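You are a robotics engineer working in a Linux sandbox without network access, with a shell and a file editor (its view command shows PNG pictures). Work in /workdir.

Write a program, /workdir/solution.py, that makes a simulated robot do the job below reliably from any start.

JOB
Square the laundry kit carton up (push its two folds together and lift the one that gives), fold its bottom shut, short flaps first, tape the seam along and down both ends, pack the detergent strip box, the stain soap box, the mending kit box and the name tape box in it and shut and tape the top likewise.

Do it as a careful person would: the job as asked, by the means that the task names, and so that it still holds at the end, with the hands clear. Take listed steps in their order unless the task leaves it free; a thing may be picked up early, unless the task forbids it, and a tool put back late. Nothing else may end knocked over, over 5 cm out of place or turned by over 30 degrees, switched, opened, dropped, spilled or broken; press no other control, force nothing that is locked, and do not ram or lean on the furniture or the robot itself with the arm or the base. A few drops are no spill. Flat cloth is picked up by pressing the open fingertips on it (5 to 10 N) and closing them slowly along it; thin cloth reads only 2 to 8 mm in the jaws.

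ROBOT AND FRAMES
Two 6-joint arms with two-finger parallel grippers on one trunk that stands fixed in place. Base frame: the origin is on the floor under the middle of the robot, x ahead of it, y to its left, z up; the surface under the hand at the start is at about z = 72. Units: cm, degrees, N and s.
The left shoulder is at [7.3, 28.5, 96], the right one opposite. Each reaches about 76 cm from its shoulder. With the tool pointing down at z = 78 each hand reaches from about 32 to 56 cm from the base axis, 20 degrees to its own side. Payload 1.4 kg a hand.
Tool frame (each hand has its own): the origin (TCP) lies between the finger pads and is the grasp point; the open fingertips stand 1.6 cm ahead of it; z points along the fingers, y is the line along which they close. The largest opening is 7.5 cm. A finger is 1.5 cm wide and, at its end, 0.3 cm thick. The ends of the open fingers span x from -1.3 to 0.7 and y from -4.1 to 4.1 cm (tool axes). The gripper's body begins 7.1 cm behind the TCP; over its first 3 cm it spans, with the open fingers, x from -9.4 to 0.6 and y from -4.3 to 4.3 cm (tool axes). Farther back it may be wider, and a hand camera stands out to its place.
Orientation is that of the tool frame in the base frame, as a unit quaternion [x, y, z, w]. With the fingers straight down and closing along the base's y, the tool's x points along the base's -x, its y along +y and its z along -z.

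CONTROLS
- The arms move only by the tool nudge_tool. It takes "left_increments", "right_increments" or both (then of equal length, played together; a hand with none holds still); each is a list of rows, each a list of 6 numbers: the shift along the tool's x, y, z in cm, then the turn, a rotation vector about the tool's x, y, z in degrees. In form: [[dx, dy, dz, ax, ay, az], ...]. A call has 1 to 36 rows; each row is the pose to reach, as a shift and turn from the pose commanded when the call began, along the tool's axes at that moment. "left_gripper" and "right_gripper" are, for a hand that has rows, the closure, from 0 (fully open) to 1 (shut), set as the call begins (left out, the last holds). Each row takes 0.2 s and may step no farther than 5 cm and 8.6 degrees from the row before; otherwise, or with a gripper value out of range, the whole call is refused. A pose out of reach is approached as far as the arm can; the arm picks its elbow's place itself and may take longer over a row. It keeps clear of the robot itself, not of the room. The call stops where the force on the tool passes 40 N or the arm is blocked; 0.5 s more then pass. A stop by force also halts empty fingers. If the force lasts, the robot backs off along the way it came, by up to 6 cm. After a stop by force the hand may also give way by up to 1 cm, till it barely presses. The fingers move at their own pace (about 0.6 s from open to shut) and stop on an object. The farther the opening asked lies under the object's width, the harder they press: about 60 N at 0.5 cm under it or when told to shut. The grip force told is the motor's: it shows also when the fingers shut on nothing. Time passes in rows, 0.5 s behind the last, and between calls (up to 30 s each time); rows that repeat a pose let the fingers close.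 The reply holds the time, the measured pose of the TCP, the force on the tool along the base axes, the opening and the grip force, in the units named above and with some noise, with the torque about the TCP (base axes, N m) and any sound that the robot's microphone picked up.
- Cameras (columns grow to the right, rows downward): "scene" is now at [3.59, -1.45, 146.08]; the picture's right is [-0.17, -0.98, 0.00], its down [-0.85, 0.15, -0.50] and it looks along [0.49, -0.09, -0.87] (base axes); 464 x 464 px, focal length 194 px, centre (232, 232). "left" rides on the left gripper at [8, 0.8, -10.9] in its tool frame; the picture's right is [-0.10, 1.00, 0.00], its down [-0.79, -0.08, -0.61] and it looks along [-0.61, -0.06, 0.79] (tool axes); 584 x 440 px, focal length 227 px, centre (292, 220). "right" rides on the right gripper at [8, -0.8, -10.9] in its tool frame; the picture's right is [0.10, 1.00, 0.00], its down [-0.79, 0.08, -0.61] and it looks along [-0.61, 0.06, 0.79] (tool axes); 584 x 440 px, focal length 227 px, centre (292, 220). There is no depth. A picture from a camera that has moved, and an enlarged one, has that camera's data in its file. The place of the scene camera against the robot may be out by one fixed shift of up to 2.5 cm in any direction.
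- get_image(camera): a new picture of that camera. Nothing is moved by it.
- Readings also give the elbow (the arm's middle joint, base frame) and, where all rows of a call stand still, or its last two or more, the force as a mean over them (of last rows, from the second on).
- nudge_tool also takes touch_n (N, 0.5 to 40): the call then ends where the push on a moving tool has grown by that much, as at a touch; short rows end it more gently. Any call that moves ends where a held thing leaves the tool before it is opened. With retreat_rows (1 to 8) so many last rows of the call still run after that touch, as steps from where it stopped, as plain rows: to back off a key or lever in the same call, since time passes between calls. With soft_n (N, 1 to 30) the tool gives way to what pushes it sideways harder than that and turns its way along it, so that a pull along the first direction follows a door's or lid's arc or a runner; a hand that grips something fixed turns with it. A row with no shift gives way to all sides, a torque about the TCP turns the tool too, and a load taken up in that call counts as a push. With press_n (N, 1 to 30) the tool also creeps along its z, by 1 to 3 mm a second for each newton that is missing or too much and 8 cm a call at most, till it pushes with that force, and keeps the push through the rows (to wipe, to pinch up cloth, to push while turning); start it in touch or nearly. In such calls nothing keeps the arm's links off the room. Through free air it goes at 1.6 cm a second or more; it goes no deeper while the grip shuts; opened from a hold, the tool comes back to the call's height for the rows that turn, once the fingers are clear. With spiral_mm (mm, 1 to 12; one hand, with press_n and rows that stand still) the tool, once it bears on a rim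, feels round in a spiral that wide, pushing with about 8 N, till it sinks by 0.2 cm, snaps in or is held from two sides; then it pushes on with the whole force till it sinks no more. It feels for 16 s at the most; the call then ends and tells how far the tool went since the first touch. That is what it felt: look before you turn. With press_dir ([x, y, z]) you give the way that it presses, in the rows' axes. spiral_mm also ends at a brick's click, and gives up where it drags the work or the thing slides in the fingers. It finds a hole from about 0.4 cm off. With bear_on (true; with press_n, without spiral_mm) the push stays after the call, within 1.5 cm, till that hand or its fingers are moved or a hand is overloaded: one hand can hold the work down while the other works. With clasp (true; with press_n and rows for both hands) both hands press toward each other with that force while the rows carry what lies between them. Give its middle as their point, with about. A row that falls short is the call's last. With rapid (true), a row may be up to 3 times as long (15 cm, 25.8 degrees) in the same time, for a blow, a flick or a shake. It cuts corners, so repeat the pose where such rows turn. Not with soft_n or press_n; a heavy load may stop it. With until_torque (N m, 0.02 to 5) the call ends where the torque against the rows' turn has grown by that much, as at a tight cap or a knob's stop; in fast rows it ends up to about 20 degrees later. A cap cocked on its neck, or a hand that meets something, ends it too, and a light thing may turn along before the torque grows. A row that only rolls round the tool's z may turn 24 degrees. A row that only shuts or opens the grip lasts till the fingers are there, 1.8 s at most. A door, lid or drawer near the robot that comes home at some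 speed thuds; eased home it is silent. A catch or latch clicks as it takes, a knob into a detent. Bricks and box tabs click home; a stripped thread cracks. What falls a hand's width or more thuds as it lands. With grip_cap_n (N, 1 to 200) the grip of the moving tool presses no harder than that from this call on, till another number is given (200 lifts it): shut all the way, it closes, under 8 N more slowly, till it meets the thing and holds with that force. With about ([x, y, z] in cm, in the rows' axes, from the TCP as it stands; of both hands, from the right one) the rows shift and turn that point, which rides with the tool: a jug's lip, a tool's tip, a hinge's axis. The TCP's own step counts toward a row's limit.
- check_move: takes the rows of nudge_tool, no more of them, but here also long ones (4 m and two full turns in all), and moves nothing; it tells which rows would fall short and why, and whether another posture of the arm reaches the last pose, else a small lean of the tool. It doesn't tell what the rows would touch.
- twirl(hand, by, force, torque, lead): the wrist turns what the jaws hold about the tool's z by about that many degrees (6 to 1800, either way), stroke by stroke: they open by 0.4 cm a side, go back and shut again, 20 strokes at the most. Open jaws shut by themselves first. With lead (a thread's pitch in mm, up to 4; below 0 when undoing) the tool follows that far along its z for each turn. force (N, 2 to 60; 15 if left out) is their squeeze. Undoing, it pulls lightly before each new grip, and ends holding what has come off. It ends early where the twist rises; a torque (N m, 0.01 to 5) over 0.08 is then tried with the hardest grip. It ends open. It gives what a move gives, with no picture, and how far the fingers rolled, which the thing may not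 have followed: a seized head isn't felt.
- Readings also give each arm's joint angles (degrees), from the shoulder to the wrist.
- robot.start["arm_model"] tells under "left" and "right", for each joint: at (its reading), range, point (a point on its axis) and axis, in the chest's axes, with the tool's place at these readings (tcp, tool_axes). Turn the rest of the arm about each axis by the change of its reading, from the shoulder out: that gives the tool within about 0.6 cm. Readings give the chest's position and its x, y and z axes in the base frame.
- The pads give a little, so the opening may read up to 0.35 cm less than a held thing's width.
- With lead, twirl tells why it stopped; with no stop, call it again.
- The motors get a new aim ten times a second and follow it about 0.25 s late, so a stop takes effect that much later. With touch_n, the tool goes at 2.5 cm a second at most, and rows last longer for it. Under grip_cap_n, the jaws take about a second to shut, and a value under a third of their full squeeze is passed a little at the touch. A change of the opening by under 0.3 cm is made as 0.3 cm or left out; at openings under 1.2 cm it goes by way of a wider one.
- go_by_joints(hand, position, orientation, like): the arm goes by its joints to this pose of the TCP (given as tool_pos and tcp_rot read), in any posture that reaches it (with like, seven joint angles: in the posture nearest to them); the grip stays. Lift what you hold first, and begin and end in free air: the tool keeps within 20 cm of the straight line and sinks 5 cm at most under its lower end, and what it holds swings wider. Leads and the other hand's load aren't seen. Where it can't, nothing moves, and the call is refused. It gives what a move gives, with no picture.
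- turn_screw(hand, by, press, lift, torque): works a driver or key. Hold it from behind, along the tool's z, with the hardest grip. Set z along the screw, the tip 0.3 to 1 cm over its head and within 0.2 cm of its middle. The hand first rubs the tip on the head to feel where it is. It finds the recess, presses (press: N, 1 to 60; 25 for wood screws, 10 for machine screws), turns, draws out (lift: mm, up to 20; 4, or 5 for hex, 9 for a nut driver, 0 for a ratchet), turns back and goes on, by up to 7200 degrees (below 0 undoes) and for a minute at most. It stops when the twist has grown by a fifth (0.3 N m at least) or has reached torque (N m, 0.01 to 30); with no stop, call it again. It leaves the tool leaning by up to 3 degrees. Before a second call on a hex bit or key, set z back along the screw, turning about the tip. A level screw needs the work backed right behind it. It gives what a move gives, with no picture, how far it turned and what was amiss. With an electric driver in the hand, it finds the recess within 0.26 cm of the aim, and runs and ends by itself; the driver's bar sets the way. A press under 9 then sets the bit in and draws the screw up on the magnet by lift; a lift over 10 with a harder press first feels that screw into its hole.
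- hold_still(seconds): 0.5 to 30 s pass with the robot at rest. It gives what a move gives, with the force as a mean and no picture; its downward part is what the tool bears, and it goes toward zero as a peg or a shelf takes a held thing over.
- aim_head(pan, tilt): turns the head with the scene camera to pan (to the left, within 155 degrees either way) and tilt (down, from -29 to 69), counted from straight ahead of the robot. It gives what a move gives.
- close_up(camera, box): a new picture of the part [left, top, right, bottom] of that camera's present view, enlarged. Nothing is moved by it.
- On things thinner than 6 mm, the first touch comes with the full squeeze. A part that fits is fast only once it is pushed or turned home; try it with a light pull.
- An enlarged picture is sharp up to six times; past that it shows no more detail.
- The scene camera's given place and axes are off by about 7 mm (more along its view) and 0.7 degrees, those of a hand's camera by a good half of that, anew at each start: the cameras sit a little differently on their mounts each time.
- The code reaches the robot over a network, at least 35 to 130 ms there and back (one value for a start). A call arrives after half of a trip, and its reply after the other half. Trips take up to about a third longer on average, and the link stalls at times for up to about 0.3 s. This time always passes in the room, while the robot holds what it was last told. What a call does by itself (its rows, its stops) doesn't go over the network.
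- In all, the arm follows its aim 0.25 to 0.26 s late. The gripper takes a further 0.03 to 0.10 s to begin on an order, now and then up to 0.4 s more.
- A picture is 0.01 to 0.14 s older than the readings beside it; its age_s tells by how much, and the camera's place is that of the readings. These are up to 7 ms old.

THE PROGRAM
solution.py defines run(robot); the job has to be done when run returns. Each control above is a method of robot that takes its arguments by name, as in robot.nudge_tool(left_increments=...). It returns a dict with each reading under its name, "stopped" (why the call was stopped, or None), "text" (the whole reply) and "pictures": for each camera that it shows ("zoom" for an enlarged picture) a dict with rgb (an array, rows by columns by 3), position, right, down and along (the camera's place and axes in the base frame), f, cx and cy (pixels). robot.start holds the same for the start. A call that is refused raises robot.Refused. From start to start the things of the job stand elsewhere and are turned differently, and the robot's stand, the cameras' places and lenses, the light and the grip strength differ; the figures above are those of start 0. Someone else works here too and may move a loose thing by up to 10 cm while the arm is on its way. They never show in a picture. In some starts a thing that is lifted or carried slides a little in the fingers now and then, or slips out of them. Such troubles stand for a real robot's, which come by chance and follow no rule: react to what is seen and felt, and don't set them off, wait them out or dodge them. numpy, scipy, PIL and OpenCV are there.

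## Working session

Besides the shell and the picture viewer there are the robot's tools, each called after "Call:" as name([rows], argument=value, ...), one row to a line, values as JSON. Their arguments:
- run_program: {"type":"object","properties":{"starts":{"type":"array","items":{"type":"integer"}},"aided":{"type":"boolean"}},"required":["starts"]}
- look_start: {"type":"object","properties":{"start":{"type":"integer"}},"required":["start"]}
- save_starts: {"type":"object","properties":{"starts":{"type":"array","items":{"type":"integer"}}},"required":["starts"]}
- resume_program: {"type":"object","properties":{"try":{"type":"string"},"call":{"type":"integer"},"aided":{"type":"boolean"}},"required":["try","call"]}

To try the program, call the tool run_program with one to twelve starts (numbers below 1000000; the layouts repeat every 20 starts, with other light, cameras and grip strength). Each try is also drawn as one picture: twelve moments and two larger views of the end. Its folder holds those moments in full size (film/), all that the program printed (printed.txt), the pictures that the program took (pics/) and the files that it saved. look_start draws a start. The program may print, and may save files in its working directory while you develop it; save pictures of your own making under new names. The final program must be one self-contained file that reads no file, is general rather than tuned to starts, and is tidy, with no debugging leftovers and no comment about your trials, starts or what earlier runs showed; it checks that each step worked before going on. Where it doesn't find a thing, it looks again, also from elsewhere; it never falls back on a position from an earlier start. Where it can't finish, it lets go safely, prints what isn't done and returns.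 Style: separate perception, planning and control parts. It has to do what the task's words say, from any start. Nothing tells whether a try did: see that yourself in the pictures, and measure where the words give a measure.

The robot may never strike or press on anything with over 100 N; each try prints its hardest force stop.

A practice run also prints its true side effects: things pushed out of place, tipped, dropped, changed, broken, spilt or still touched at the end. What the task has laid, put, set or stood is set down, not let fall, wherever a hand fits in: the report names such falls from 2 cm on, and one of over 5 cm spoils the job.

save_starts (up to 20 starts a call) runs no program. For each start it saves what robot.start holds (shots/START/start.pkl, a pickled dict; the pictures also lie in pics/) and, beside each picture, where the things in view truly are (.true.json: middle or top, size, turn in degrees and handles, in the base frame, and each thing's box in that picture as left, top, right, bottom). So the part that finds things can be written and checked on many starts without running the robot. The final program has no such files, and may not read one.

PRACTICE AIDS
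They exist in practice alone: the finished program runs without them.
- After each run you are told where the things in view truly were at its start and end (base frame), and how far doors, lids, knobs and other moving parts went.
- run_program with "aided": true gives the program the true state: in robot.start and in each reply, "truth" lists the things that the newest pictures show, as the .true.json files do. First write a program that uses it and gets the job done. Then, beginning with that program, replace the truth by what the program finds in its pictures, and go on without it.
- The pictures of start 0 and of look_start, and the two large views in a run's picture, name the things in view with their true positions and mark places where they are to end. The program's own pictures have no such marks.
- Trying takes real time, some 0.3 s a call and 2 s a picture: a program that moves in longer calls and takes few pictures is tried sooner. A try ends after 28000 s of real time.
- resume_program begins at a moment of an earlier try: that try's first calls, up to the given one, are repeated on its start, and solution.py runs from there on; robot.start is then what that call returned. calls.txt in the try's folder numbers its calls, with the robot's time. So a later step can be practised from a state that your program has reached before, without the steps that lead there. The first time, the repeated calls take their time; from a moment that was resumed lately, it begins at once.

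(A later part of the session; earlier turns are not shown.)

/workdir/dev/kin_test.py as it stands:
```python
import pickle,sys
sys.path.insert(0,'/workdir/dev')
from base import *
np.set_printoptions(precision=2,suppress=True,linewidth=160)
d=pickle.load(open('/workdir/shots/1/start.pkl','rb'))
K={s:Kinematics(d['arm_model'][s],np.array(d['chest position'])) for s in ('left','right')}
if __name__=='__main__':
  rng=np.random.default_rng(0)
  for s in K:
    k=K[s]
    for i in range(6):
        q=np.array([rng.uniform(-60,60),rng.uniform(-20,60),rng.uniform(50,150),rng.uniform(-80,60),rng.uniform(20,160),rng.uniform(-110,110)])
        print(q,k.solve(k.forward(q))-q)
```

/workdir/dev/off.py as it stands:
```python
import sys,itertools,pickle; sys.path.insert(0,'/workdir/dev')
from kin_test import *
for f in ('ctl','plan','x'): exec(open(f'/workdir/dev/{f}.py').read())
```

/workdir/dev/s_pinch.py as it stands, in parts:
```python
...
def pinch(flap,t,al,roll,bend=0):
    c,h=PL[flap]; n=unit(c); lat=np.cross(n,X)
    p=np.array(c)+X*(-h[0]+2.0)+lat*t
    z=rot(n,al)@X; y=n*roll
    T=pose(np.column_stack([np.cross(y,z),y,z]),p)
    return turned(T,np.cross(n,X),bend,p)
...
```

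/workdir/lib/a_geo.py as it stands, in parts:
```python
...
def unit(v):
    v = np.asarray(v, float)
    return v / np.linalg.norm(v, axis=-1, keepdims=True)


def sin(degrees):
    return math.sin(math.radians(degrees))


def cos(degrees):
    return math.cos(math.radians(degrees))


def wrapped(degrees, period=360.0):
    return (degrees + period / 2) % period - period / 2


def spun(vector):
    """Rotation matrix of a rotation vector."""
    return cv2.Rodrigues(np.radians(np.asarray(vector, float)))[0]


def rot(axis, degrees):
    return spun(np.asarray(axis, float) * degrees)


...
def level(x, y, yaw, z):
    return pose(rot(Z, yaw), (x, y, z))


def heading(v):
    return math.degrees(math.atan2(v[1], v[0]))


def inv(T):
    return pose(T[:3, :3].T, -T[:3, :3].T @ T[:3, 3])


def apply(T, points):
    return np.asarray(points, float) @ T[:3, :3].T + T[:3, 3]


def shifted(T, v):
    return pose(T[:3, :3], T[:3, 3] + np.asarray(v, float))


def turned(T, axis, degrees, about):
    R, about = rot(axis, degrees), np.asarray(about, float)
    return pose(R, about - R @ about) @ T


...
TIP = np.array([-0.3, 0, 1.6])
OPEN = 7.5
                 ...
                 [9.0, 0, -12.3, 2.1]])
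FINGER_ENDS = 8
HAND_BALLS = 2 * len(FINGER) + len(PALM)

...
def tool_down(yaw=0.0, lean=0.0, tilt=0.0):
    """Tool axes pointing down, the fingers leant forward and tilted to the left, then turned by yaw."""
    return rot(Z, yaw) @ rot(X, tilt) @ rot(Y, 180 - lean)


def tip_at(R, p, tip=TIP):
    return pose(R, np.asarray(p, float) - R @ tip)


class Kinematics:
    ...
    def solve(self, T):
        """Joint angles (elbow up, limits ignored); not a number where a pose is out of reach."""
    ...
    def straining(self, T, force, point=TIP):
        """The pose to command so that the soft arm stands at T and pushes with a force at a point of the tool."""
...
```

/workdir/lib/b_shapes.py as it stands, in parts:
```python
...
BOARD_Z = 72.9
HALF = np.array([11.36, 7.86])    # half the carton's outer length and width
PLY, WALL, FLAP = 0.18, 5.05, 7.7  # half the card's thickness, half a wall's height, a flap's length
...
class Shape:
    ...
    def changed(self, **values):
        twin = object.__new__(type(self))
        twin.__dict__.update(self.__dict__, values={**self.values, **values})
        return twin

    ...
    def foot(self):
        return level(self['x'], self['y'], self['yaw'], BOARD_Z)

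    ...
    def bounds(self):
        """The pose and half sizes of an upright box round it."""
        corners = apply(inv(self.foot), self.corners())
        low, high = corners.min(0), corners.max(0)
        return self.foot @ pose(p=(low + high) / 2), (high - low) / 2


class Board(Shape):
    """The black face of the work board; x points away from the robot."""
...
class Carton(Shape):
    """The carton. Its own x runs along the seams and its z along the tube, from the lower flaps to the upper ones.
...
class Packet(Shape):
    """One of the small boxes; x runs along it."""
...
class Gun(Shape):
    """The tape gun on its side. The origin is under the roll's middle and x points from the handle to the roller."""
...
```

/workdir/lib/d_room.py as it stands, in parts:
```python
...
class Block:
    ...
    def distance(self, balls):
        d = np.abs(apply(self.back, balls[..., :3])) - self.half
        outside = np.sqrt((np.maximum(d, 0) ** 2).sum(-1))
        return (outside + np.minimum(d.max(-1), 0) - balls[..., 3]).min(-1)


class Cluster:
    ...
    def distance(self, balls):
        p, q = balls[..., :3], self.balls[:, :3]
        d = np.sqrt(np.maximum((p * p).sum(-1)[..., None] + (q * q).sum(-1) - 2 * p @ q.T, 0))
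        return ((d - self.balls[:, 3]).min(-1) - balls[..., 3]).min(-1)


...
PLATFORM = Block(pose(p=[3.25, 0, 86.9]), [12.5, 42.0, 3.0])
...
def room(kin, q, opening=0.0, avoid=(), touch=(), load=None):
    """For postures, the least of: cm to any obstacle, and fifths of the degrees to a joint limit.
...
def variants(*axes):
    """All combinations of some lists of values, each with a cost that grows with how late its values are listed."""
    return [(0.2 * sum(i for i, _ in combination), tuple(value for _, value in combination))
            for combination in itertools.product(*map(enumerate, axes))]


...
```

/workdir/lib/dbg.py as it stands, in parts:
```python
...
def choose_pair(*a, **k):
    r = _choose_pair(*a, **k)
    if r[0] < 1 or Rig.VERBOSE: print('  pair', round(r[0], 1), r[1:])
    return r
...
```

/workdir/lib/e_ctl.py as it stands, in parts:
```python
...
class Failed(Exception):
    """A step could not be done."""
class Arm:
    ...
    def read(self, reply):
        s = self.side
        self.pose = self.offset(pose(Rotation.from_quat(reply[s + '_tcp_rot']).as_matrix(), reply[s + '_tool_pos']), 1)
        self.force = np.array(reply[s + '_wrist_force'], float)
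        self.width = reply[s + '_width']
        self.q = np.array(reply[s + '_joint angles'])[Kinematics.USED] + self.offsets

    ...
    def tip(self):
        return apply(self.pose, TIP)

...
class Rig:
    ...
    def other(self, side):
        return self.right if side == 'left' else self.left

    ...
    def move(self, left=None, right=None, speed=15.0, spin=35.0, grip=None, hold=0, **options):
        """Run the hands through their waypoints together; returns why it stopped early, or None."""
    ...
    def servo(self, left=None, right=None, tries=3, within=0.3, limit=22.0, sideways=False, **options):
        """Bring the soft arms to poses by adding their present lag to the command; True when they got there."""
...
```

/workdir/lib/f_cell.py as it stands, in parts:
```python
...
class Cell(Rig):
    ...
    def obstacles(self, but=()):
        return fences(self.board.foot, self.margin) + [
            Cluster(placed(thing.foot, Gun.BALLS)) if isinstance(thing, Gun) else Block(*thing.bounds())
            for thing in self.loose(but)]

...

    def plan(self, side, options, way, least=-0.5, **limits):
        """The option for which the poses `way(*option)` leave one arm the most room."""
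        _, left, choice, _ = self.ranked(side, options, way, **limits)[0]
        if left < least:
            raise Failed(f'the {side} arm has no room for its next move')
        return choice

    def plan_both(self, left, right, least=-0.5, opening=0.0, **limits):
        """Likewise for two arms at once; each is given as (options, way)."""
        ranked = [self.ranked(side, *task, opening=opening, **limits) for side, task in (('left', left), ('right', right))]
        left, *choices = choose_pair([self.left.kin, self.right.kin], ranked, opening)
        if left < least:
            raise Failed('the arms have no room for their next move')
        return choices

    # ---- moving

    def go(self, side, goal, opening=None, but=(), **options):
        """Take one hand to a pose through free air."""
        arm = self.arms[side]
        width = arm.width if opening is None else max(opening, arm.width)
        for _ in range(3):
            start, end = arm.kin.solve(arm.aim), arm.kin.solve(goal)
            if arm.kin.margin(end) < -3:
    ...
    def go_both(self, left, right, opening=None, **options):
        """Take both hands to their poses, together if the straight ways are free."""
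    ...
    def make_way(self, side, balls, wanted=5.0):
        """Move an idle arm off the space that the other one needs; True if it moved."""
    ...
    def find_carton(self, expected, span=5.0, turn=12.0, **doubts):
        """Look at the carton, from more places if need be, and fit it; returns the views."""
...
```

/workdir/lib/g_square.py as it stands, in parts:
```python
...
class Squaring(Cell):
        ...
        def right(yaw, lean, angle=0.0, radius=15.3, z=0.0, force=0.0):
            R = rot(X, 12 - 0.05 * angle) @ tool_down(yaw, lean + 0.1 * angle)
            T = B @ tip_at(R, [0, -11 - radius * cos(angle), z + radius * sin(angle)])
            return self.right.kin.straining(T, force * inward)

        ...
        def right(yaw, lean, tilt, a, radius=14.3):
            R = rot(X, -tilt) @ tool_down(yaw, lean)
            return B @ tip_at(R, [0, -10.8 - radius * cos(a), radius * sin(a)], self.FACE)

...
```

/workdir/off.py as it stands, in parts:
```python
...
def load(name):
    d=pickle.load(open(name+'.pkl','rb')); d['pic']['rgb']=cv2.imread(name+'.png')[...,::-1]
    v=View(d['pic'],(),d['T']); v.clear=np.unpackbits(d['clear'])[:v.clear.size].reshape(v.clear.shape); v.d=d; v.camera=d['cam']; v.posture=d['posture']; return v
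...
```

```bash
cd /workdir; python3 - <<'E'
p='lib/a_geo.py'; s=open(p).read()
s=s.replace('''def tip_at(''','''def leant(yaw, lean, toward):
    """Tool axes pointing down and turned by yaw, the fingers then leant toward a heading."""
    return rot(rot(Z, toward) @ Y, -lean) @ tool_down(yaw)


def bulge(R, toward, height):
    """How far the shut fingers stand out beyond their tip, toward a wall that rises `height` above the tip."""
    points = (SHUT - TIP) @ R.T
    return float((points[points[:, 2] <= max(height, 1.0)] @ toward).max())


def tip_at(''')
s=s.replace("FINGER_ENDS = 8\n","""SHUT = np.vstack([np.linspace([x0, y0 * side, 1.6], [x1, y1 * side, -7.1], 18)
                  for side in (1, -1) for x0, x1, y0, y1 in ((0.7, 0.6, 0.3, 2.0), (-1.0, -9.4, 0.3, 2.8))])
FINGER_ENDS = 8
""")
open(p,'w').write(s)
p='lib/f_cell.py'; s=open(p).read()
a=s.index("    def plan(self"); b=s.index("    # ---- moving")
s=s[:a]+'''    def plan(self, side, options, way, least=-0.5, **limits):
        """The option for which the poses `way(*option)` leave one arm the most room."""
        _, left, choice, _ = self.ranked(side, options, way, **limits)[0]
        if left < least:
            raise Failed(f'the {side} arm has no room for its next move')
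        return choice

    def rank_both(self, left, right, opening=0.0, **limits):
        """The room left and the best options for two arms at once; each is given as (options, way)."""
        ranked = [self.ranked(side, *task, opening=opening, **limits) for side, task in (('left', left), ('right', right))]
        return choose_pair([self.left.kin, self.right.kin], ranked, opening)

    def plan_both(self, left, right, least=-0.5, **limits):
        left, *choices = self.rank_both(left, right, **limits)
        if left < least:
            raise Failed('the arms have no room for their next move')
        return choices

'''+s[b:]
open(p,'w').write(s)
E
cat > lib/h_turn.py <<'E'


class Pinch:
    """One of two fingertips that carry the carton between them.

    `stages` lists the carton's motion so far and the hand's turn (a rotation vector), which it follows in part."""

    def __init__(self, arm, point, normal, stages, height):
        self.arm, self.point, self.normal, self.stages, self.height = arm, point, normal, stages, height
        self.toward = heading(-stages[len(stages) // 2][0][:3, :3] @ normal)
        self.azimuth = heading(point - [*arm.kin.base, 0])

    def pose(self, yaw, lean, veer, share, stage=0, out=0.0, up=0.0, force=0.0):
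        motion, turn = self.stages[stage]
        normal = motion[:3, :3] @ self.normal
        R = spun(share * turn) @ leant(self.azimuth + yaw, lean, self.toward + veer)
        T = tip_at(R, apply(motion, self.point) + normal * (bulge(R, -normal, self.height) + out) + up * Z)
        return self.arm.kin.straining(T, -force * normal) if force else T

    def task(self, shares, veers=(0, 30, -30)):
        options, last = [], len(self.stages) - 1
        for cost, choice in variants((0, 30, -30, 60, -60, 90, -90), (28, 38, 18, 50), veers, shares):
            poses = [self.pose(*choice, k) for k in (0, last)]
            off = [(apply(T, TIP) - apply(self.stages[k][0], self.point)) for T, k in zip(poses, (0, last))]
            options.append((0.5 * cost + 1.5 * max(0.0, np.linalg.norm(off, axis=1).max() - 0.9), choice))
        return options, lambda *c: [self.pose(*c, 0, 2.5, self.height + 3), *(self.pose(*c, k) for k in range(0, last + 1, 2)),
                                    self.pose(*c, last, 2.5, self.height + 3)]


class Turning(Squaring):
    """Moving the carton about, standing it up and turning it over."""

    def clearance(self, carton):
        """How far a carton would be from the other things, the platform and from overhanging the board."""
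        T, half = carton.bounds()
        grid = np.array(list(itertools.product(np.linspace(-1, 1, 7), np.linspace(-1, 1, 7), (-0.95, -0.3, 0.4, 1))))
        balls = np.column_stack([apply(T, grid * half), np.zeros(len(grid))])
        over = np.abs(apply(inv(self.board.foot), balls[:, :3])[:, 0]).max() - 16.5
        return min(4.0 - over, *(obstacle.distance(balls) for obstacle in [PLATFORM, *self.obstacles([self.carton])]))

    def pinches(self, points, normal, stages, height):
        """Both hands' pinches on two opposite points; `normal` points out at the first one."""
        way = 1 if (stages[len(stages) // 2][0][:3, :3] @ normal) @ self.leftward(points.mean(0)) > 0 else -1
        return [Pinch(arm, point, sign * normal, stages, height)
                for arm, point, sign in zip(self.arms.values(), points[::way], (way, -way))]

    def leftward(self, point):
        """The direction in which two hands best face each other across a point."""
        return unit(unit([*(self.left.kin.base - point[:2]), 0]) - unit([*(self.right.kin.base - point[:2]), 0]))

    def carry(self, pinches, choices, squeeze):
        """Close two fingertips on the carton, take it through their stages and let go."""
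        def poses(*where):
            return [pinch.pose(*choice, *where) for pinch, choice in zip(pinches, choices)]

        last, rise = len(pinches[0].stages) - 1, pinches[0].height + 3
        self.go_both(*poses(0, 2.5, rise), 0.0)
        self.move(*poses(0, 2.5), speed=10)
        self.servo(*poses(0, 0.8), tries=1, speed=6)
        self.move(*poses(0, 0, 0, squeeze), speed=4, hold=1)
        ways = zip(*(poses(k, 0, 0, squeeze) for k in range(1, last + 1)))
        stopped = self.move(*map(list, ways), speed=6, spin=22, hold=2)
        if stopped:
            away = unit(self.left.tip - self.right.tip)
            self.move(*([shifted(arm.pose, 3 * arm.way * away + up * Z) for up in (0, rise)] for arm in self.arms.values()), speed=8)
        else:
            self.move(*poses(last, 1.5), speed=4)
            self.move(*map(list, zip(poses(last, 2.5), poses(last, 2.5, rise))), speed=12)

    def plan_shift(self, start, goal):
        """The room left, the pinches and their options that slide and spin the carton from start to goal."""
        turn, plans = goal['yaw'] - start['yaw'], []
        stages = [(level(*(start.foot[:2, 3] * (1 - s) + goal.foot[:2, 3] * s), start['yaw'] + turn * s, BOARD_Z) @ inv(start.foot),
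                   Z * turn * (s - 0.5)) for s in np.linspace(0, 1, 7)]
        top = start.bounds()[1][2] * 2
        for axis in (0,) if start.stance == 'lying' else (0, 1):
            normal = start.foot[:3, axis]
            if abs(stages[3][0][:3, :3] @ normal @ self.leftward(goal.foot[:3, 3])) > 0.45:
                points = start.foot[:3, 3] + (top - 3) * Z + np.outer((1, -1), normal * HALF[axis])
                pinches = self.pinches(points, normal, stages, 3.0)
                left, *choices = self.rank_both(*(pinch.task((0.6, 0.9, 0.3)) for pinch in pinches), but=[self.carton])
                plans.append((left, pinches, choices))
        return max(plans, key=lambda plan: plan[0], default=(-99, None, None))

    def shift_to(self, goal, within=(2.0, 8.0)):
        """Slide and spin the carton to a goal, stage by stage; the goal's yaw tells the whole turn."""
        for _ in range(6):
            start = self.carton
            turn, way = goal['yaw'] - start['yaw'], goal.foot[:2, 3] - start.foot[:2, 3]
            if np.linalg.norm(way) < within[0] and abs(turn) < within[1]:
                return
            whole = 1 / math.ceil(max(abs(turn), 1) / 100)
            for share in (whole, 0.7 * whole, 0.45 * whole):
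                step = goal.changed(**{**start.values, 'x': goal['x'], 'y': goal['y'], 'yaw': start['yaw'] + share * turn})
                left, pinches, choices = self.plan_shift(start, step)
                if left > 0:
                    break
            else:
                raise Failed('the hands cannot shift the carton')
            self.carry(pinches, choices, 4.0)
            self.find_carton(step, 5, 20)
        raise Failed('the carton does not get to its place')

    @staticmethod
    def raising(lying, goal, along, veer, roll):
        """Tool poses that take the roof's flap at the tube's near end and stand the tube up on its far end."""
        start = level(lying['x'], lying['y'], lying['yaw'] - 90, BOARD_Z + HALF[1])
        turn = wrapped(goal['yaw'] - lying['yaw'], 180)
        z, y = rot(Z, veer) @ X, Z * roll
        grip = pose(np.column_stack([np.cross(y, z), y, z]), [-WALL - FLAP + 2.7, along, HALF[1] - PLY])
        bent = start @ turned(grip, Y, 20, grip[:3, 3])
        poses = [shifted(bent, -5.5 * start[:3, 0] + 3 * Z), shifted(bent, 1.3 * Z)]
        for s in np.linspace(0, 1, 6):
            angle = 20 + 70 * s
            height = (WALL + FLAP) * sin(angle) + HALF[1] * cos(angle) + 1.2
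            x, y = start[:2, 3] * (1 - s) + goal.foot[:2, 3] * s
            poses.append(level(x, y, lying['yaw'] - 90 + turn * s, BOARD_Z + height) @ pose(rot(Y, angle)) @ grip)
        return poses

    def plan_raising(self, lying, goal):
        """The room left, the hand and its poses for standing a lying carton up at a goal."""
        drop, plans = 0 if goal.stance == 'stilts' else FLAP - PLY, []

        def way(*choice):
            poses = self.raising(lying, goal, *choice)
            poses[2:] = [shifted(T, -Z * drop * sin(20 + 14 * k)) for k, T in enumerate(poses[2:])]
            return poses + [shifted(poses[-1], 4 * Z)]

        for side, arm in self.arms.items():
            options = variants(np.array([3, 0, 5.5, -3]) * arm.way, np.array([35, 20, 50, 0, -20]) * arm.way, (1, -1))
            merit, left, choice, _ = self.ranked(side, options, way, 5.0, but=[self.carton])[0]
            plans.append((merit, left, side, way(*choice)))
        return max(plans, key=lambda plan: plan[0])

    def stand_up(self, goal):
        """Take the lying tube by the roof's near flap and stand it on its far end."""
        _, left, side, poses = self.plan_raising(self.carton, goal)
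        if left < -0.5:
            raise Failed('no hand can stand the carton up')
        arm = self.arms[side]
        self.make_way(self.other(side).side, np.vstack([arm.kin.balls(arm.kin.solve(np.array(poses)), OPEN).reshape(-1, 4),
                                                        [[*(goal.foot[:3, 3] + 16 * Z), 17]]]))
        self.go(side, poses[0], 6.0)
        self.move(**{side: poses[1]}, speed=8)
        self.move(**{side: poses[1]}, grip={side: 0.0}, hold=4)
        self.move(**{side: poses[2:-1]}, speed=8, spin=25, hold=1)
        self.move(**{side: shifted(arm.aim, -3.5 * Z)}, speed=2, touch_n=4)
        self.move(**{side: arm.aim}, grip={side: 4.0}, hold=3)
        self.move(**{side: shifted(arm.aim, 7 * Z)}, speed=10)
        self.find_carton(goal, 6, 20)
E
cat > dry.py <<'E'
exec(open('/workdir/off.py').read())
for f in sorted(glob.glob('/workdir/lib/[g-m]_*.py')): exec(open(f).read())
def layout(s,cls):
    class R: start=pickle.load(open(f'/workdir/shots/{s}/start.pkl','rb'))
    T={}
    for k in (s,s+20):
      for f in glob.glob(f'/workdir/shots/{k}/pics/*.true.json'):
        j=json.load(open(f)); j=j if isinstance(j,list) else j.get('things',j)
        for t in j: T[t['name']]=t
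    g=cls(R); b=T['black work board']; g.board=Board(*b['centre'][:2],b['yaw']+90); g.margin=0
    g.gun=Gun(*apply(g.board.foot,[4.05,-32.05,0])[:2],g.board['yaw'])
    g.packets={n:Packet(*T[n]['centre'][:2],T[n]['yaw'],n) for n in Packet.KINDS if n in T}
    x,y,_=apply(g.board.foot,[-1,1,0]); g.carton=Carton(x,y,g.board['yaw']+90,'lying')
    return g
E
cat > t.py <<'E'
exec(open('/workdir/dry.py').read())
for s in (1,4,8,17,18,0):
    g=layout(s,Turning); B=g.board; t=time.time()
    x,y,_=apply(B.foot,[0,-2,0]); x=np.clip(36,x-2,x+3.5)
    print(s,B.values,'at',x,y)
    for stance in ('stilts','upright'):
        goal=Carton(x,y,-35,stance); o=''
        for h in range(-150,121,15):
            ly=Carton(x,y,h+90,'lying'); m,l,side,p=g.plan_raising(ly,goal)
            if l>-1: o+=f' {h}:{side[0]}{l:.1f}'
        print(stance,o)
    print('clear',[round(g.clearance(Carton(x,y,h+90,'lying')),1) for h in range(0,180,20)],time.time()-t); t=time.time()
    print('shift',[(h,round(g.plan_shift(g.carton,Carton(x,y,h+90,'lying'))[0],1)) for h in (-100,-70,-40,40,70)],time.time()-t)
    c=Carton(x,y,-35,'stilts',**dict.fromkeys(Carton.UPPER,90))
    print('spin',[(h,round(g.plan_shift(c,c.changed(yaw=-35+h))[0],1)) for h in (-90,90)])
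E
python3 t.py
```

```text
1 {'x': 30.4, 'y': -15.9, 'yaw': -2.0} at 33.830201006595 -17.898781654038192
stilts  -135:l3.3 -120:l4.0 -105:l4.0 -90:l0.8 -45:r0.6 45:r-0.2 60:r1.9 75:r3.2 90:r3.7 105:r2.9 120:r2.2
upright  -135:l1.5 -120:l2.3 -105:l2.3 -90:l2.4 -75:l2.4 -60:l0.3 -45:r0.6 30:r-0.3 45:r1.9 60:r2.4 75:r3.2 90:r3.7 105:r2.9 120:r2.2
clear [np.float64(2.9), np.float64(0.0), np.float64(-0.9), np.float64(0.1), np.float64(3.0), np.float64(2.3), np.float64(-0.3), np.float64(-0.9), np.float64(0.5)] 0.9919581413269043
shift [(-100, np.float64(-99.0)), (-70, np.float64(-3.9)), (-40, np.float64(4.0)), (40, np.float64(3.3)), (70, np.float64(0.7))] 1.563056468963623
spin [(-90, np.float64(2.9)), (90, np.float64(3.5))]
4 {'x': 40.8, 'y': -19.5, 'yaw': 3.0} at 38.90467191248589 -21.49725906950915
stilts  -60:r0.5 -45:r2.3 -30:r0.0 -15:r0.3 0:r-0.8 15:r-0.5 30:r-0.9 45:r1.3 60:r3.2 75:r3.3 90:r3.3 105:r2.3 120:r2.1
upright  -150:l1.8 -135:l1.8 -120:l1.8 -105:l1.8 -90:l1.8 -75:l0.6 -60:l0.5 -45:r2.3 -30:r0.9 -15:r0.3 0:r-0.8 15:r-0.5 30:r1.3 45:r2.5 60:r3.3 75:r3.3 90:r3.3 105:r2.3 120:r2.1
clear [np.float64(5.2), np.float64(3.0), np.float64(1.5), np.float64(2.0), np.float64(4.6), np.float64(5.7), np.float64(2.6), np.float64(1.4), np.float64(2.3)] 1.056715488433838
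shift [(-100, np.float64(-99.0)), (-70, np.float64(-99.0)), (-40, np.float64(4.0)), (40, np.float64(1.8)), (70, np.float64(-99.0))] 1.5688378810882568
spin [(-90, np.float64(0.2)), (90, np.float64(1.9))]
8 {'x': 42.0, 'y': -16.1, 'yaw': -2.0} at 39.930201006595 -18.09878165403819
stilts  -150:l3.5 -135:l4.0 -120:l4.0 -105:l4.0 -90:l3.9 -75:l0.9 -60:l-0.2 -45:r1.6 -30:r-0.7 -15:r-0.8 0:r-0.1 15:r0.7 30:r-0.5 45:r0.7 60:r2.7 75:r3.7 90:r4.0 105:r2.9 120:r2.1
upright  -150:l2.8 -135:l4.0 -120:l4.0 -105:l4.0 -90:l4.0 -75:l3.5 -60:l1.7 -45:r2.4 -30:r1.4 -15:r0.3 0:r-0.1 15:r0.7 30:r0.4 45:r1.8 60:r3.9 75:r4.0 90:r4.0 105:r2.9 120:r2.1
clear [np.float64(5.4), np.float64(2.4), np.float64(1.4), np.float64(2.5), np.float64(5.5), np.float64(4.7), np.float64(2.1), np.float64(1.5), np.float64(2.9)] 1.0370895862579346
shift [(-100, np.float64(-99.0)), (-70, np.float64(-99.0)), (-40, np.float64(4.0)), (40, np.float64(1.4)), (70, np.float64(-99.0))] 1.5859167575836182
spin [(-90, np.float64(1.0)), (90, np.float64(2.7))]
17 {'x': 34.8, 'y': -3.0, 'yaw': 1.0} at 36.0 -4.999695390312782
stilts  -135:l3.4 -120:l3.9 -105:l4.0 -90:l4.0 -75:l2.4 -60:l-0.2 -45:l0.3 -30:l-0.6 75:r0.4 90:r0.6 105:r0.6 120:r0.6
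upright  -135:l1.3 -120:l3.9 -105:l4.0 -90:l4.0 -75:l3.2 -60:l0.1 -45:l0.3 -30:l-0.6 60:r1.1 75:r2.5 90:r2.9 105:r3.7 120:r3.7
clear [np.float64(5.3), np.float64(2.6), np.float64(1.3), np.float64(2.1), np.float64(4.7), np.float64(5.0), np.float64(2.2), np.float64(1.3), np.float64(2.4)] 1.0892250537872314
shift [(-100, np.float64(-99.0)), (-70, np.float64(2.4)), (-40, np.float64(4.0)), (40, np.float64(4.0)), (70, np.float64(0.3))] 1.60483717918396
spin [(-90, np.float64(4.0)), (90, np.float64(4.0))]
18 {'x': 39.8, 'y': -6.2, 'yaw': -1.0} at 37.76509518712543 -8.199695390312783
stilts  -150:l2.4 -135:l4.0 -120:l4.0 -105:l4.0 -90:l4.0 -75:l2.5 -60:l1.4 -45:l1.1 -30:l-0.2 -15:l-0.9 30:r0.1 45:r-0.6 60:r-0.1 75:r1.5 90:r2.6 105:r2.6 120:r2.6
upright  -150:l1.7 -135:l4.0 -120:l4.0 -105:l4.0 -90:l4.0 -75:l3.5 -60:l1.4 -45:l1.1 -30:l-0.2 -15:l-0.9 30:r0.1 45:r-0.4 60:r2.2 75:r3.5 90:r4.0 105:r4.0 120:r2.9
clear [np.float64(5.6), np.float64(2.5), np.float64(1.4), np.float64(2.4), np.float64(5.3), np.float64(4.9), np.float64(2.2), np.float64(1.4), np.float64(2.7)] 1.0726115703582764
shift [(-100, np.float64(-99.0)), (-70, np.float64(-99.0)), (-40, np.float64(4.0)), (40, np.float64(4.0)), (70, np.float64(-0.4))] 1.577268123626709
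spin [(-90, np.float64(3.4)), (90, np.float64(4.0))]
0 {'x': 29.0, 'y': -27.9, 'yaw': -47.0} at 31.03729259676166 -29.263996720124997
stilts  -60:r0.6 30:r0.1 45:r0.6 60:r0.6 75:r0.5
upright  -60:r0.6 30:r1.6 45:r0.6 60:r0.6 75:r0.5
clear [np.float64(0.2), np.float64(-0.6), np.float64(-1.3), np.float64(-0.9), np.float64(0.5), np.float64(0.3), np.float64(-0.9), np.float64(-1.3), np.float64(-0.6)] 0.9913008213043213
shift [(-100, np.float64(-99.0)), (-70, np.float64(-99.0)), (-40, np.float64(2.6)), (40, np.float64(1.3)), (70, np.float64(0.4))] 1.4346287250518799
spin [(-90, np.float64(0.8)), (90, np.float64(2.5))]
```

```bash
cd /workdir; ls; wc -l lib/*; cat mk
```

```text
cam.pkl
dev
dry.py
lib
mk
mk.sh
mont.py
off.py
pics
runs
shots
solution.py
start0
t.py
t_cam.py
t_cam2.py
t_cam3.py
t_first.py
t_gun.py
t_things.py
v
  239 lib/a_geo.py
  134 lib/b_shapes.py
  313 lib/c_see.py
  137 lib/d_room.py
  105 lib/dbg.py
  156 lib/e_ctl.py
  281 lib/f_cell.py
  115 lib/g_square.py
  150 lib/h_turn.py
   26 lib/x1.py
    9 lib/x2.py
    3 lib/x3.py
 1668 total
#!/bin/bash
cd /workdir; f=""; for a in "$@"; do f="$f $(ls lib/$a*.py | head -1)"; done; cat $f > solution.py; python3 -c "import ast;ast.parse(open('solution.py').read())"
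```

```bash
cd /workdir; cat lib/a_geo.py lib/b_shapes.py
```

```text
import itertools
import math
import re

import cv2
import numpy as np
from scipy.spatial.transform import Rotation

# ======================================================================================
# Geometry (cm, degrees; a pose is a 4 x 4 matrix)
# ======================================================================================

X, Y, Z = np.eye(3)


def unit(v):
    v = np.asarray(v, float)
    return v / np.linalg.norm(v, axis=-1, keepdims=True)


def sin(degrees):
    return math.sin(math.radians(degrees))


def cos(degrees):
    return math.cos(math.radians(degrees))


def wrapped(degrees, period=360.0):
    return (degrees + period / 2) % period - period / 2


def spun(vector):
    """Rotation matrix of a rotation vector."""
    return cv2.Rodrigues(np.radians(np.asarray(vector, float)))[0]


def rot(axis, degrees):
    return spun(np.asarray(axis, float) * degrees)


def rotvec(R):
    return Rotation.from_matrix(R).as_rotvec(degrees=True)


def squared(R):
    """The rotation nearest to a matrix."""
    u, _, vt = np.linalg.svd(R)
    return u @ vt


def pose(R=None, p=(0, 0, 0)):
    T = np.eye(4)
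    if R is not None:
        T[:3, :3] = R
    T[:3, 3] = p
    return T


def level(x, y, yaw, z):
    return pose(rot(Z, yaw), (x, y, z))


def heading(v):
    return math.degrees(math.atan2(v[1], v[0]))


def inv(T):
    return pose(T[:3, :3].T, -T[:3, :3].T @ T[:3, 3])


def apply(T, points):
    return np.asarray(points, float) @ T[:3, :3].T + T[:3, 3]


def shifted(T, v):
    return pose(T[:3, :3], T[:3, 3] + np.asarray(v, float))


def turned(T, axis, degrees, about):
    R, about = rot(axis, degrees), np.asarray(about, float)
    return pose(R, about - R @ about) @ T


def between(A, B, s):
    return pose(A[:3, :3] @ spun(rotvec(A[:3, :3].T @ B[:3, :3]) * s), A[:3, 3] * (1 - s) + B[:3, 3] * s)


def gap(A, B):
    """Distance and angle between two poses."""
    turn = (np.sum(A[:3, :3] * B[:3, :3]) - 1) / 2
    return float(np.linalg.norm(A[:3, 3] - B[:3, 3])), math.degrees(math.acos(min(1.0, max(-1.0, turn))))


# ======================================================================================
# The robot's shape and kinematics
# ======================================================================================

TIP = np.array([-0.3, 0, 1.6])
OPEN = 7.5
FINGER = np.array([[-0.3, 0.2, 1.1, 0.5], [-0.5, 0.5, -1.2, 1.0], [-2.6, 0.7, -2.8, 1.0], [-0.6, 0.9, -4.2, 1.3],
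                   [-5.0, 1.0, -5.0, 1.3], [-8.8, 1.1, -6.8, 1.6], [-0.6, 1.2, -6.8, 1.4]])
PALM = np.array([[-1.8, 2.2, -8.8, 2.3], [-1.8, -2.2, -8.8, 2.3], [-7.0, 2.2, -8.8, 2.3], [-7.0, -2.2, -8.8, 2.3],
                 [-4.4, 0, -12.5, 3.2], [-4.4, 0, -17.0, 3.6], [1.5, 0, -12.5, 1.2], [5.0, 0, -12.5, 1.2],
                 [9.0, 0, -12.3, 2.1]])
SHUT = np.vstack([np.linspace([x0, y0 * side, 1.6], [x1, y1 * side, -7.1], 18)
                  for side in (1, -1) for x0, x1, y0, y1 in ((0.7, 0.6, 0.3, 2.0), (-1.0, -9.4, 0.3, 2.8))])
FINGER_ENDS = 8
HAND_BALLS = 2 * len(FINGER) + len(PALM)


def hand_balls(opening):
    """Balls (x, y, z, radius) that fill the hand, the fingers' ends first."""
    finger = FINGER + [0, opening / 2, 0, 0]
    return np.vstack([np.stack([finger, finger * [1, -1, 1, 1]], 1).reshape(-1, 4), PALM])


def limbs(balls):
    """An arm's balls in convex groups; the first three are what its own camera sees of it."""
    return [balls[0:14:2], balls[1:14:2], balls[14:20], balls[20:23], balls[[19, 23, 24, 25]], balls[25:30], balls[29:32]]


def placed(T, balls):
    centres = balls[:, :3] @ np.swapaxes(T[..., :3, :3], -1, -2) + T[..., None, :3, 3]
    return np.concatenate([centres, np.broadcast_to(balls[:, 3:], centres.shape[:-1] + (1,))], -1)


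def tool_down(yaw=0.0, lean=0.0, tilt=0.0):
    """Tool axes pointing down, the fingers leant forward and tilted to the left, then turned by yaw."""
    return rot(Z, yaw) @ rot(X, tilt) @ rot(Y, 180 - lean)


def leant(yaw, lean, toward):
    """Tool axes pointing down and turned by yaw, the fingers then leant toward a heading."""
    return rot(rot(Z, toward) @ Y, -lean) @ tool_down(yaw)


def bulge(R, toward, height):
    """How far the shut fingers stand out beyond their tip, toward a wall that rises `height` above the tip."""
    points = (SHUT - TIP) @ R.T
    return float((points[points[:, 2] <= max(height, 1.0)] @ toward).max())


def tip_at(R, p, tip=TIP):
    return pose(R, np.asarray(p, float) - R @ tip)


class Kinematics:
    """One arm in the base frame: yaw, three pitches, wrist yaw and roll. Takes arrays of postures and poses."""
    USED = [0, 1, 3, 4, 5, 6]
    STRAIGHT = np.array([0.0, 0.0, 90.0, 0.0, 90.0, 0.0])
    STIFFNESS = np.array([3.5, 4.5, 4.5, 0.28, 0.27, 0.13])  # N m per degree

    def __init__(self, model, chest):
        self.range = np.array(model['range'])[self.USED]
        self.anchor(np.array(model['at'])[self.USED], np.array(model['point'])[self.USED] + chest,
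                    unit([model['axis'][i] for i in self.USED]),
                    pose(squared(np.array(model['tool_axes']).T), np.array(model['tcp']) + chest))
        self.anchor(self.STRAIGHT, *self.chain(self.STRAIGHT))
        p, a = self.points, self.axes
        self.base, self.shoulder = p[0, :2], np.array([p[1, 0] - p[0, 0], p[1, 2]])
        self.upper, self.fore = (np.linalg.norm((p[i + 1] - p[i])[::2]) for i in (1, 2))
        self.fore_rise = math.atan2(p[3, 2] - p[2, 2], p[3, 0] - p[2, 0])
        self.wrist = p[4, 0] - p[3, 0]
        self.wrist_in_tool = apply(inv(self.home), [p[4, 0], p[3, 1], p[3, 2]])
        self.signs = np.sign([a[0, 2], a[4, 2], a[5, 0]])
        shoulder, elbow, wrist = (np.array([p[i, 0], p[0, 1], p[i, 2]]) for i in (1, 2, 3))
        root = np.array([elbow[0], elbow[1], wrist[2]])
        self.links = [(3, np.array([[*(wrist + self.wrist * X + 5.5 * Z), 3.6], [*(wrist + 2 * X + 2 * Z), 3.8]])),
                      (2, np.array([[*(wrist + (root - wrist) * s), r]
                                    for s, r in ((0, 4.0), (0.25, 3.6), (0.5, 3.6), (0.75, 3.8), (1, 4.5))])),
                      (1, np.array([[*elbow, 5.0], [*((elbow + shoulder) / 2), 4.0]]))]

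    def anchor(self, at, points, axes, home):
        self.at, self.points, self.axes, self.home = at, points, axes, home
        self.skew = np.array([np.cross(np.eye(3), axis) for axis in axes])

    def motions(self, q):
        """How each link has moved from the anchor posture."""
        a = np.radians(np.asarray(q, float) - self.at)[..., None, None]
        R = np.eye(3) + np.sin(a) * self.skew + (1 - np.cos(a)) * (self.skew @ self.skew)
        M = np.zeros(R.shape[:-2] + (4, 4))
        M[..., :3, :3], M[..., :3, 3], M[..., 3, 3] = R, self.points - (R @ self.points[..., None])[..., 0], 1
        for i in range(1, 6):
            M[..., i, :, :] = M[..., i - 1, :, :] @ M[..., i, :, :]
        return M

    def chain(self, q):
        """A point on each joint's axis, the axes and the tool's pose in one posture."""
        M = self.motions(q)
        points = (M[:, :3, :3] @ self.points[..., None])[..., 0] + M[:, :3, 3]
        return points, (M[:, :3, :3] @ self.axes[..., None])[..., 0], M[5] @ self.home

    def forward(self, q):
        return self.motions(q)[..., 5, :, :] @ self.home

    def solve(self, T):
        """Joint angles (elbow up, limits ignored); not a number where a pose is out of reach."""
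        T = np.asarray(T, float)
        w = T[..., :3, :3] @ self.wrist_in_tool + T[..., :3, 3]
        dx, dy = w[..., 0] - self.base[0], w[..., 1] - self.base[1]
        yaw = np.arctan2(dy, dx)
        c, s = np.cos(yaw), np.sin(yaw)
        (xa, xb, xc), (za, zb, zc) = ((c * T[..., 0, i] + s * T[..., 1, i], c * T[..., 1, i] - s * T[..., 0, i],
                                       T[..., 2, i]) for i in (0, 2))
        pitch, side = np.arctan2(-zc, za), np.arcsin(np.clip(zb, -1, 1))
        cp, sp = np.cos(pitch), np.sin(pitch)
        roll = np.arctan2(xb * np.cos(side) - (xa * cp - xc * sp) * np.sin(side), -(xa * sp + xc * cp))
        r, h = np.hypot(dx, dy) - self.wrist * cp - self.shoulder[0], w[..., 2] + self.wrist * sp - self.shoulder[1]
        d = np.hypot(r, h)
        with np.errstate(invalid='ignore'):
            lift = np.arctan2(h, r) + np.arccos((self.upper ** 2 + d * d - self.fore ** 2) / (2 * self.upper * d))
            lift = (lift + np.pi / 2) % (2 * np.pi) - np.pi / 2
            shoulder = np.pi / 2 - lift
            elbow = self.fore_rise - np.arctan2(h - self.upper * np.sin(lift), r - self.upper * np.cos(lift)) - shoulder
            bend = (pitch - shoulder - elbow + np.pi) % (2 * np.pi) - np.pi
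        a, b, c = self.signs
        return self.STRAIGHT + np.degrees(np.stack([a * yaw, shoulder, elbow, bend, b * side, c * roll], -1))

    def margin(self, q):
        """Degrees left to the nearest joint limit or to the stretched elbow."""
        left = np.minimum(np.minimum(q - self.range[:, 0], self.range[:, 1] - q).min(-1), (q[..., 2] - 18) / 1.2)
        return np.nan_to_num(left, nan=-180.0)

    def balls(self, q, opening=0.0, load=None):
        """Balls that fill the hand, the arm and what it holds."""
        M = self.motions(np.nan_to_num(q))
        tool = M[..., 5, :, :] @ self.home
        parts = [placed(tool, hand_balls(opening))] + [placed(M[..., i, :, :], balls) for i, balls in self.links]
        return np.concatenate(parts + ([] if load is None else [placed(tool, load)]), -2)

    def straining(self, T, force, point=TIP):
        """The pose to command so that the soft arm stands at T and pushes with a force at a point of the tool."""
        q = self.solve(T)
        if np.isnan(q).any():
            return T
        points, axes, tool = self.chain(q)
        torques = np.cross(axes, apply(T, point) - points) @ np.asarray(force, float) / 100
        return self.forward(q + torques / self.STIFFNESS) @ inv(tool) @ T


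# ======================================================================================
# The things of the job, as models made of boxes
# ======================================================================================

BOARD_Z = 72.9
HALF = np.array([11.36, 7.86])    # half the carton's outer length and width
PLY, WALL, FLAP = 0.18, 5.05, 7.7  # half the card's thickness, half a wall's height, a flap's length
CORNERS = np.array(list(itertools.product((-1, 1), repeat=3)))


class Shape:
    """A thing with named parameters, the first three of which are its place and turn on the board."""
    COLOURS = ()
    SPACING = 1.2

    def __init__(self, x, y, yaw, **others):
        self.values = dict(x=x, y=y, yaw=yaw, **others)

    def __getitem__(self, name):
        return self.values[name]

    def changed(self, **values):
        twin = object.__new__(type(self))
        twin.__dict__.update(self.__dict__, values={**self.values, **values})
        return twin

    @property
    def foot(self):
        return level(self['x'], self['y'], self['yaw'], BOARD_Z)

    def parts(self):
        """The poses and half sizes of its boxes."""
        raise NotImplementedError

    def corners(self):
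        T, half = self.parts()
        return ((CORNERS * half[:, None]) @ np.swapaxes(T[:, :3, :3], 1, 2) + T[:, None, :3, 3]).reshape(-1, 3)

    def rings(self):
        """Round outlines: (part, height over the part's middle, radius)."""
        return []

    def bounds(self):
        """The pose and half sizes of an upright box round it."""
        corners = apply(inv(self.foot), self.corners())
        low, high = corners.min(0), corners.max(0)
        return self.foot @ pose(p=(low + high) / 2), (high - low) / 2


class Board(Shape):
    """The black face of the work board; x points away from the robot."""
    COLOURS = ('dark',)
    SPACING = 2.5

    def parts(self):
        return (self.foot @ pose(p=[0, 0, -0.01]))[None], np.array([[16.5, 43.5, 0.01]])


class Carton(Shape):
    """The carton. Its own x runs along the seams and its z along the tube, from the lower flaps to the upper ones.

    `stance` is 'lying' (on a long wall), 'stilts' (on its open lower flaps) or 'upright' (on the shut ones).
    `spread` is the angle between its walls; a flap's angle is 0 when open and 90 when shut."""
    COLOURS = ('card',)
    UPPER, LOWER = ('short+', 'long+', 'short-', 'long-'), ('foot short+', 'foot long+', 'foot short-', 'foot long-')

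    def __init__(self, x, y, yaw, stance, **angles):
        super().__init__(x, y, yaw, **{'spread': 90.0, **dict.fromkeys(self.UPPER + self.LOWER, 0.0), **angles})
        self.stance = stance

    @property
    def frame(self):
        if self.stance == 'lying':
            return self.foot @ pose(rot(X, 90), [0, 0, 7.5 * sin(self['spread']) + 2 * PLY])
        return shifted(self.foot, Z * (WALL + (FLAP if self.stance == 'stilts' else PLY)))

    @property
    def rim(self):
        """The height of the upper long flaps' hinges over the board."""
        return self.frame[2, 3] + WALL - BOARD_Z

    def parts(self):
        c, s = cos(self['spread']), sin(self['spread'])
        middle = np.array([[11, 0, 0], [-7.5 * c, 7.5 * s, 0], [-11, 0, 0], [7.5 * c, -7.5 * s, 0]])
        out = np.array([[s, c, 0], [0, 1, 0], [-s, -c, 0], [0, -1, 0]])
        along, middle, up = np.cross(out, Z), middle + PLY * out, np.tile(Z, (4, 1))
        T = np.tile(np.eye(4), (3, 4, 1, 1))
        T[0, :, :3] = np.stack([along, out, up, middle], -1)
        for i, (names, end) in enumerate(((self.UPPER, 1), (self.LOWER, -1)), 1):
            angle = np.radians([self[name] for name in names])[:, None]
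            way = end * up * np.cos(angle) - out * np.sin(angle)
            hinge = middle + end * up * np.array([[WALL - 0.4], [WALL]] * 2)
            T[i, :, :3] = np.stack([along, np.cross(way, along), way, hinge + way * FLAP / 2], -1)
        half = [[7.6, PLY, WALL], [11.1, PLY, WALL]] * 2 + [[7.2, PLY, FLAP / 2], [10.7, PLY, FLAP / 2]] * 4
        return self.frame @ T.reshape(-1, 4, 4), np.array(half)


class Packet(Shape):
    """One of the small boxes; x runs along it."""
    SPACING = 0.6
    KINDS = {'detergent strip box': ((12.0, 5.5, 2.8), 'teal'), 'stain soap box': ((8.5, 5.2, 3.0), 'yellow'),
             'mending kit box': ((8.0, 5.0, 2.2), 'red'), 'name tape box': ((9.0, 3.4, 2.4), 'blue')}

    def __init__(self, x, y, yaw, name, floor=0.0):
        super().__init__(x, y, yaw, floor=floor)
        self.name, self.half, self.COLOURS = name, np.array(self.KINDS[name][0]) / 2, self.KINDS[name][1:]

    @property
    def middle(self):
        return shifted(self.foot, Z * (self['floor'] + self.half[2]))

    def parts(self):
        return self.middle[None], self.half[None]


class Gun(Shape):
    """The tape gun on its side. The origin is under the roll's middle and x points from the handle to the roller."""
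    COLOURS = ('red', 'amber')
    SPACING = 0.8
    MIDDLE = 2.9
    ROLLER = np.array([10.7, -6.0, MIDDLE])
    HANDLE = np.array([-12.35, -2.6, MIDDLE])
    BALLS = np.array([[-17.5, -2.6, 2.9, 1.7], [-14, -2.6, 2.9, 1.7], [-10.5, -2.6, 2.9, 1.7], [-6, -3.5, 1, 2.2],
                      [10.7, -6, 1.5, 1.6], [10.7, -6, 4.3, 1.6], [5, -4, 1.2, 2.5], [5, -4, 4.3, 2.0], [9.5, -3, 2.9, 2]] +
                     [[3 * cos(a), 3 * sin(a), 2.9, 3.4] for a in range(0, 360, 60)])

    def parts(self):
        T = np.array([self.foot @ pose(p=self.HANDLE), self.foot @ pose(p=[0, 0, self.MIDDLE])])
        return T, np.array([[6.4, 1.15, 1.3], [3.9, 3.9, 2.4]])

    def rings(self):
        return [(1, 2.45, 5.45), (1, 2.5, 3.8)]
```

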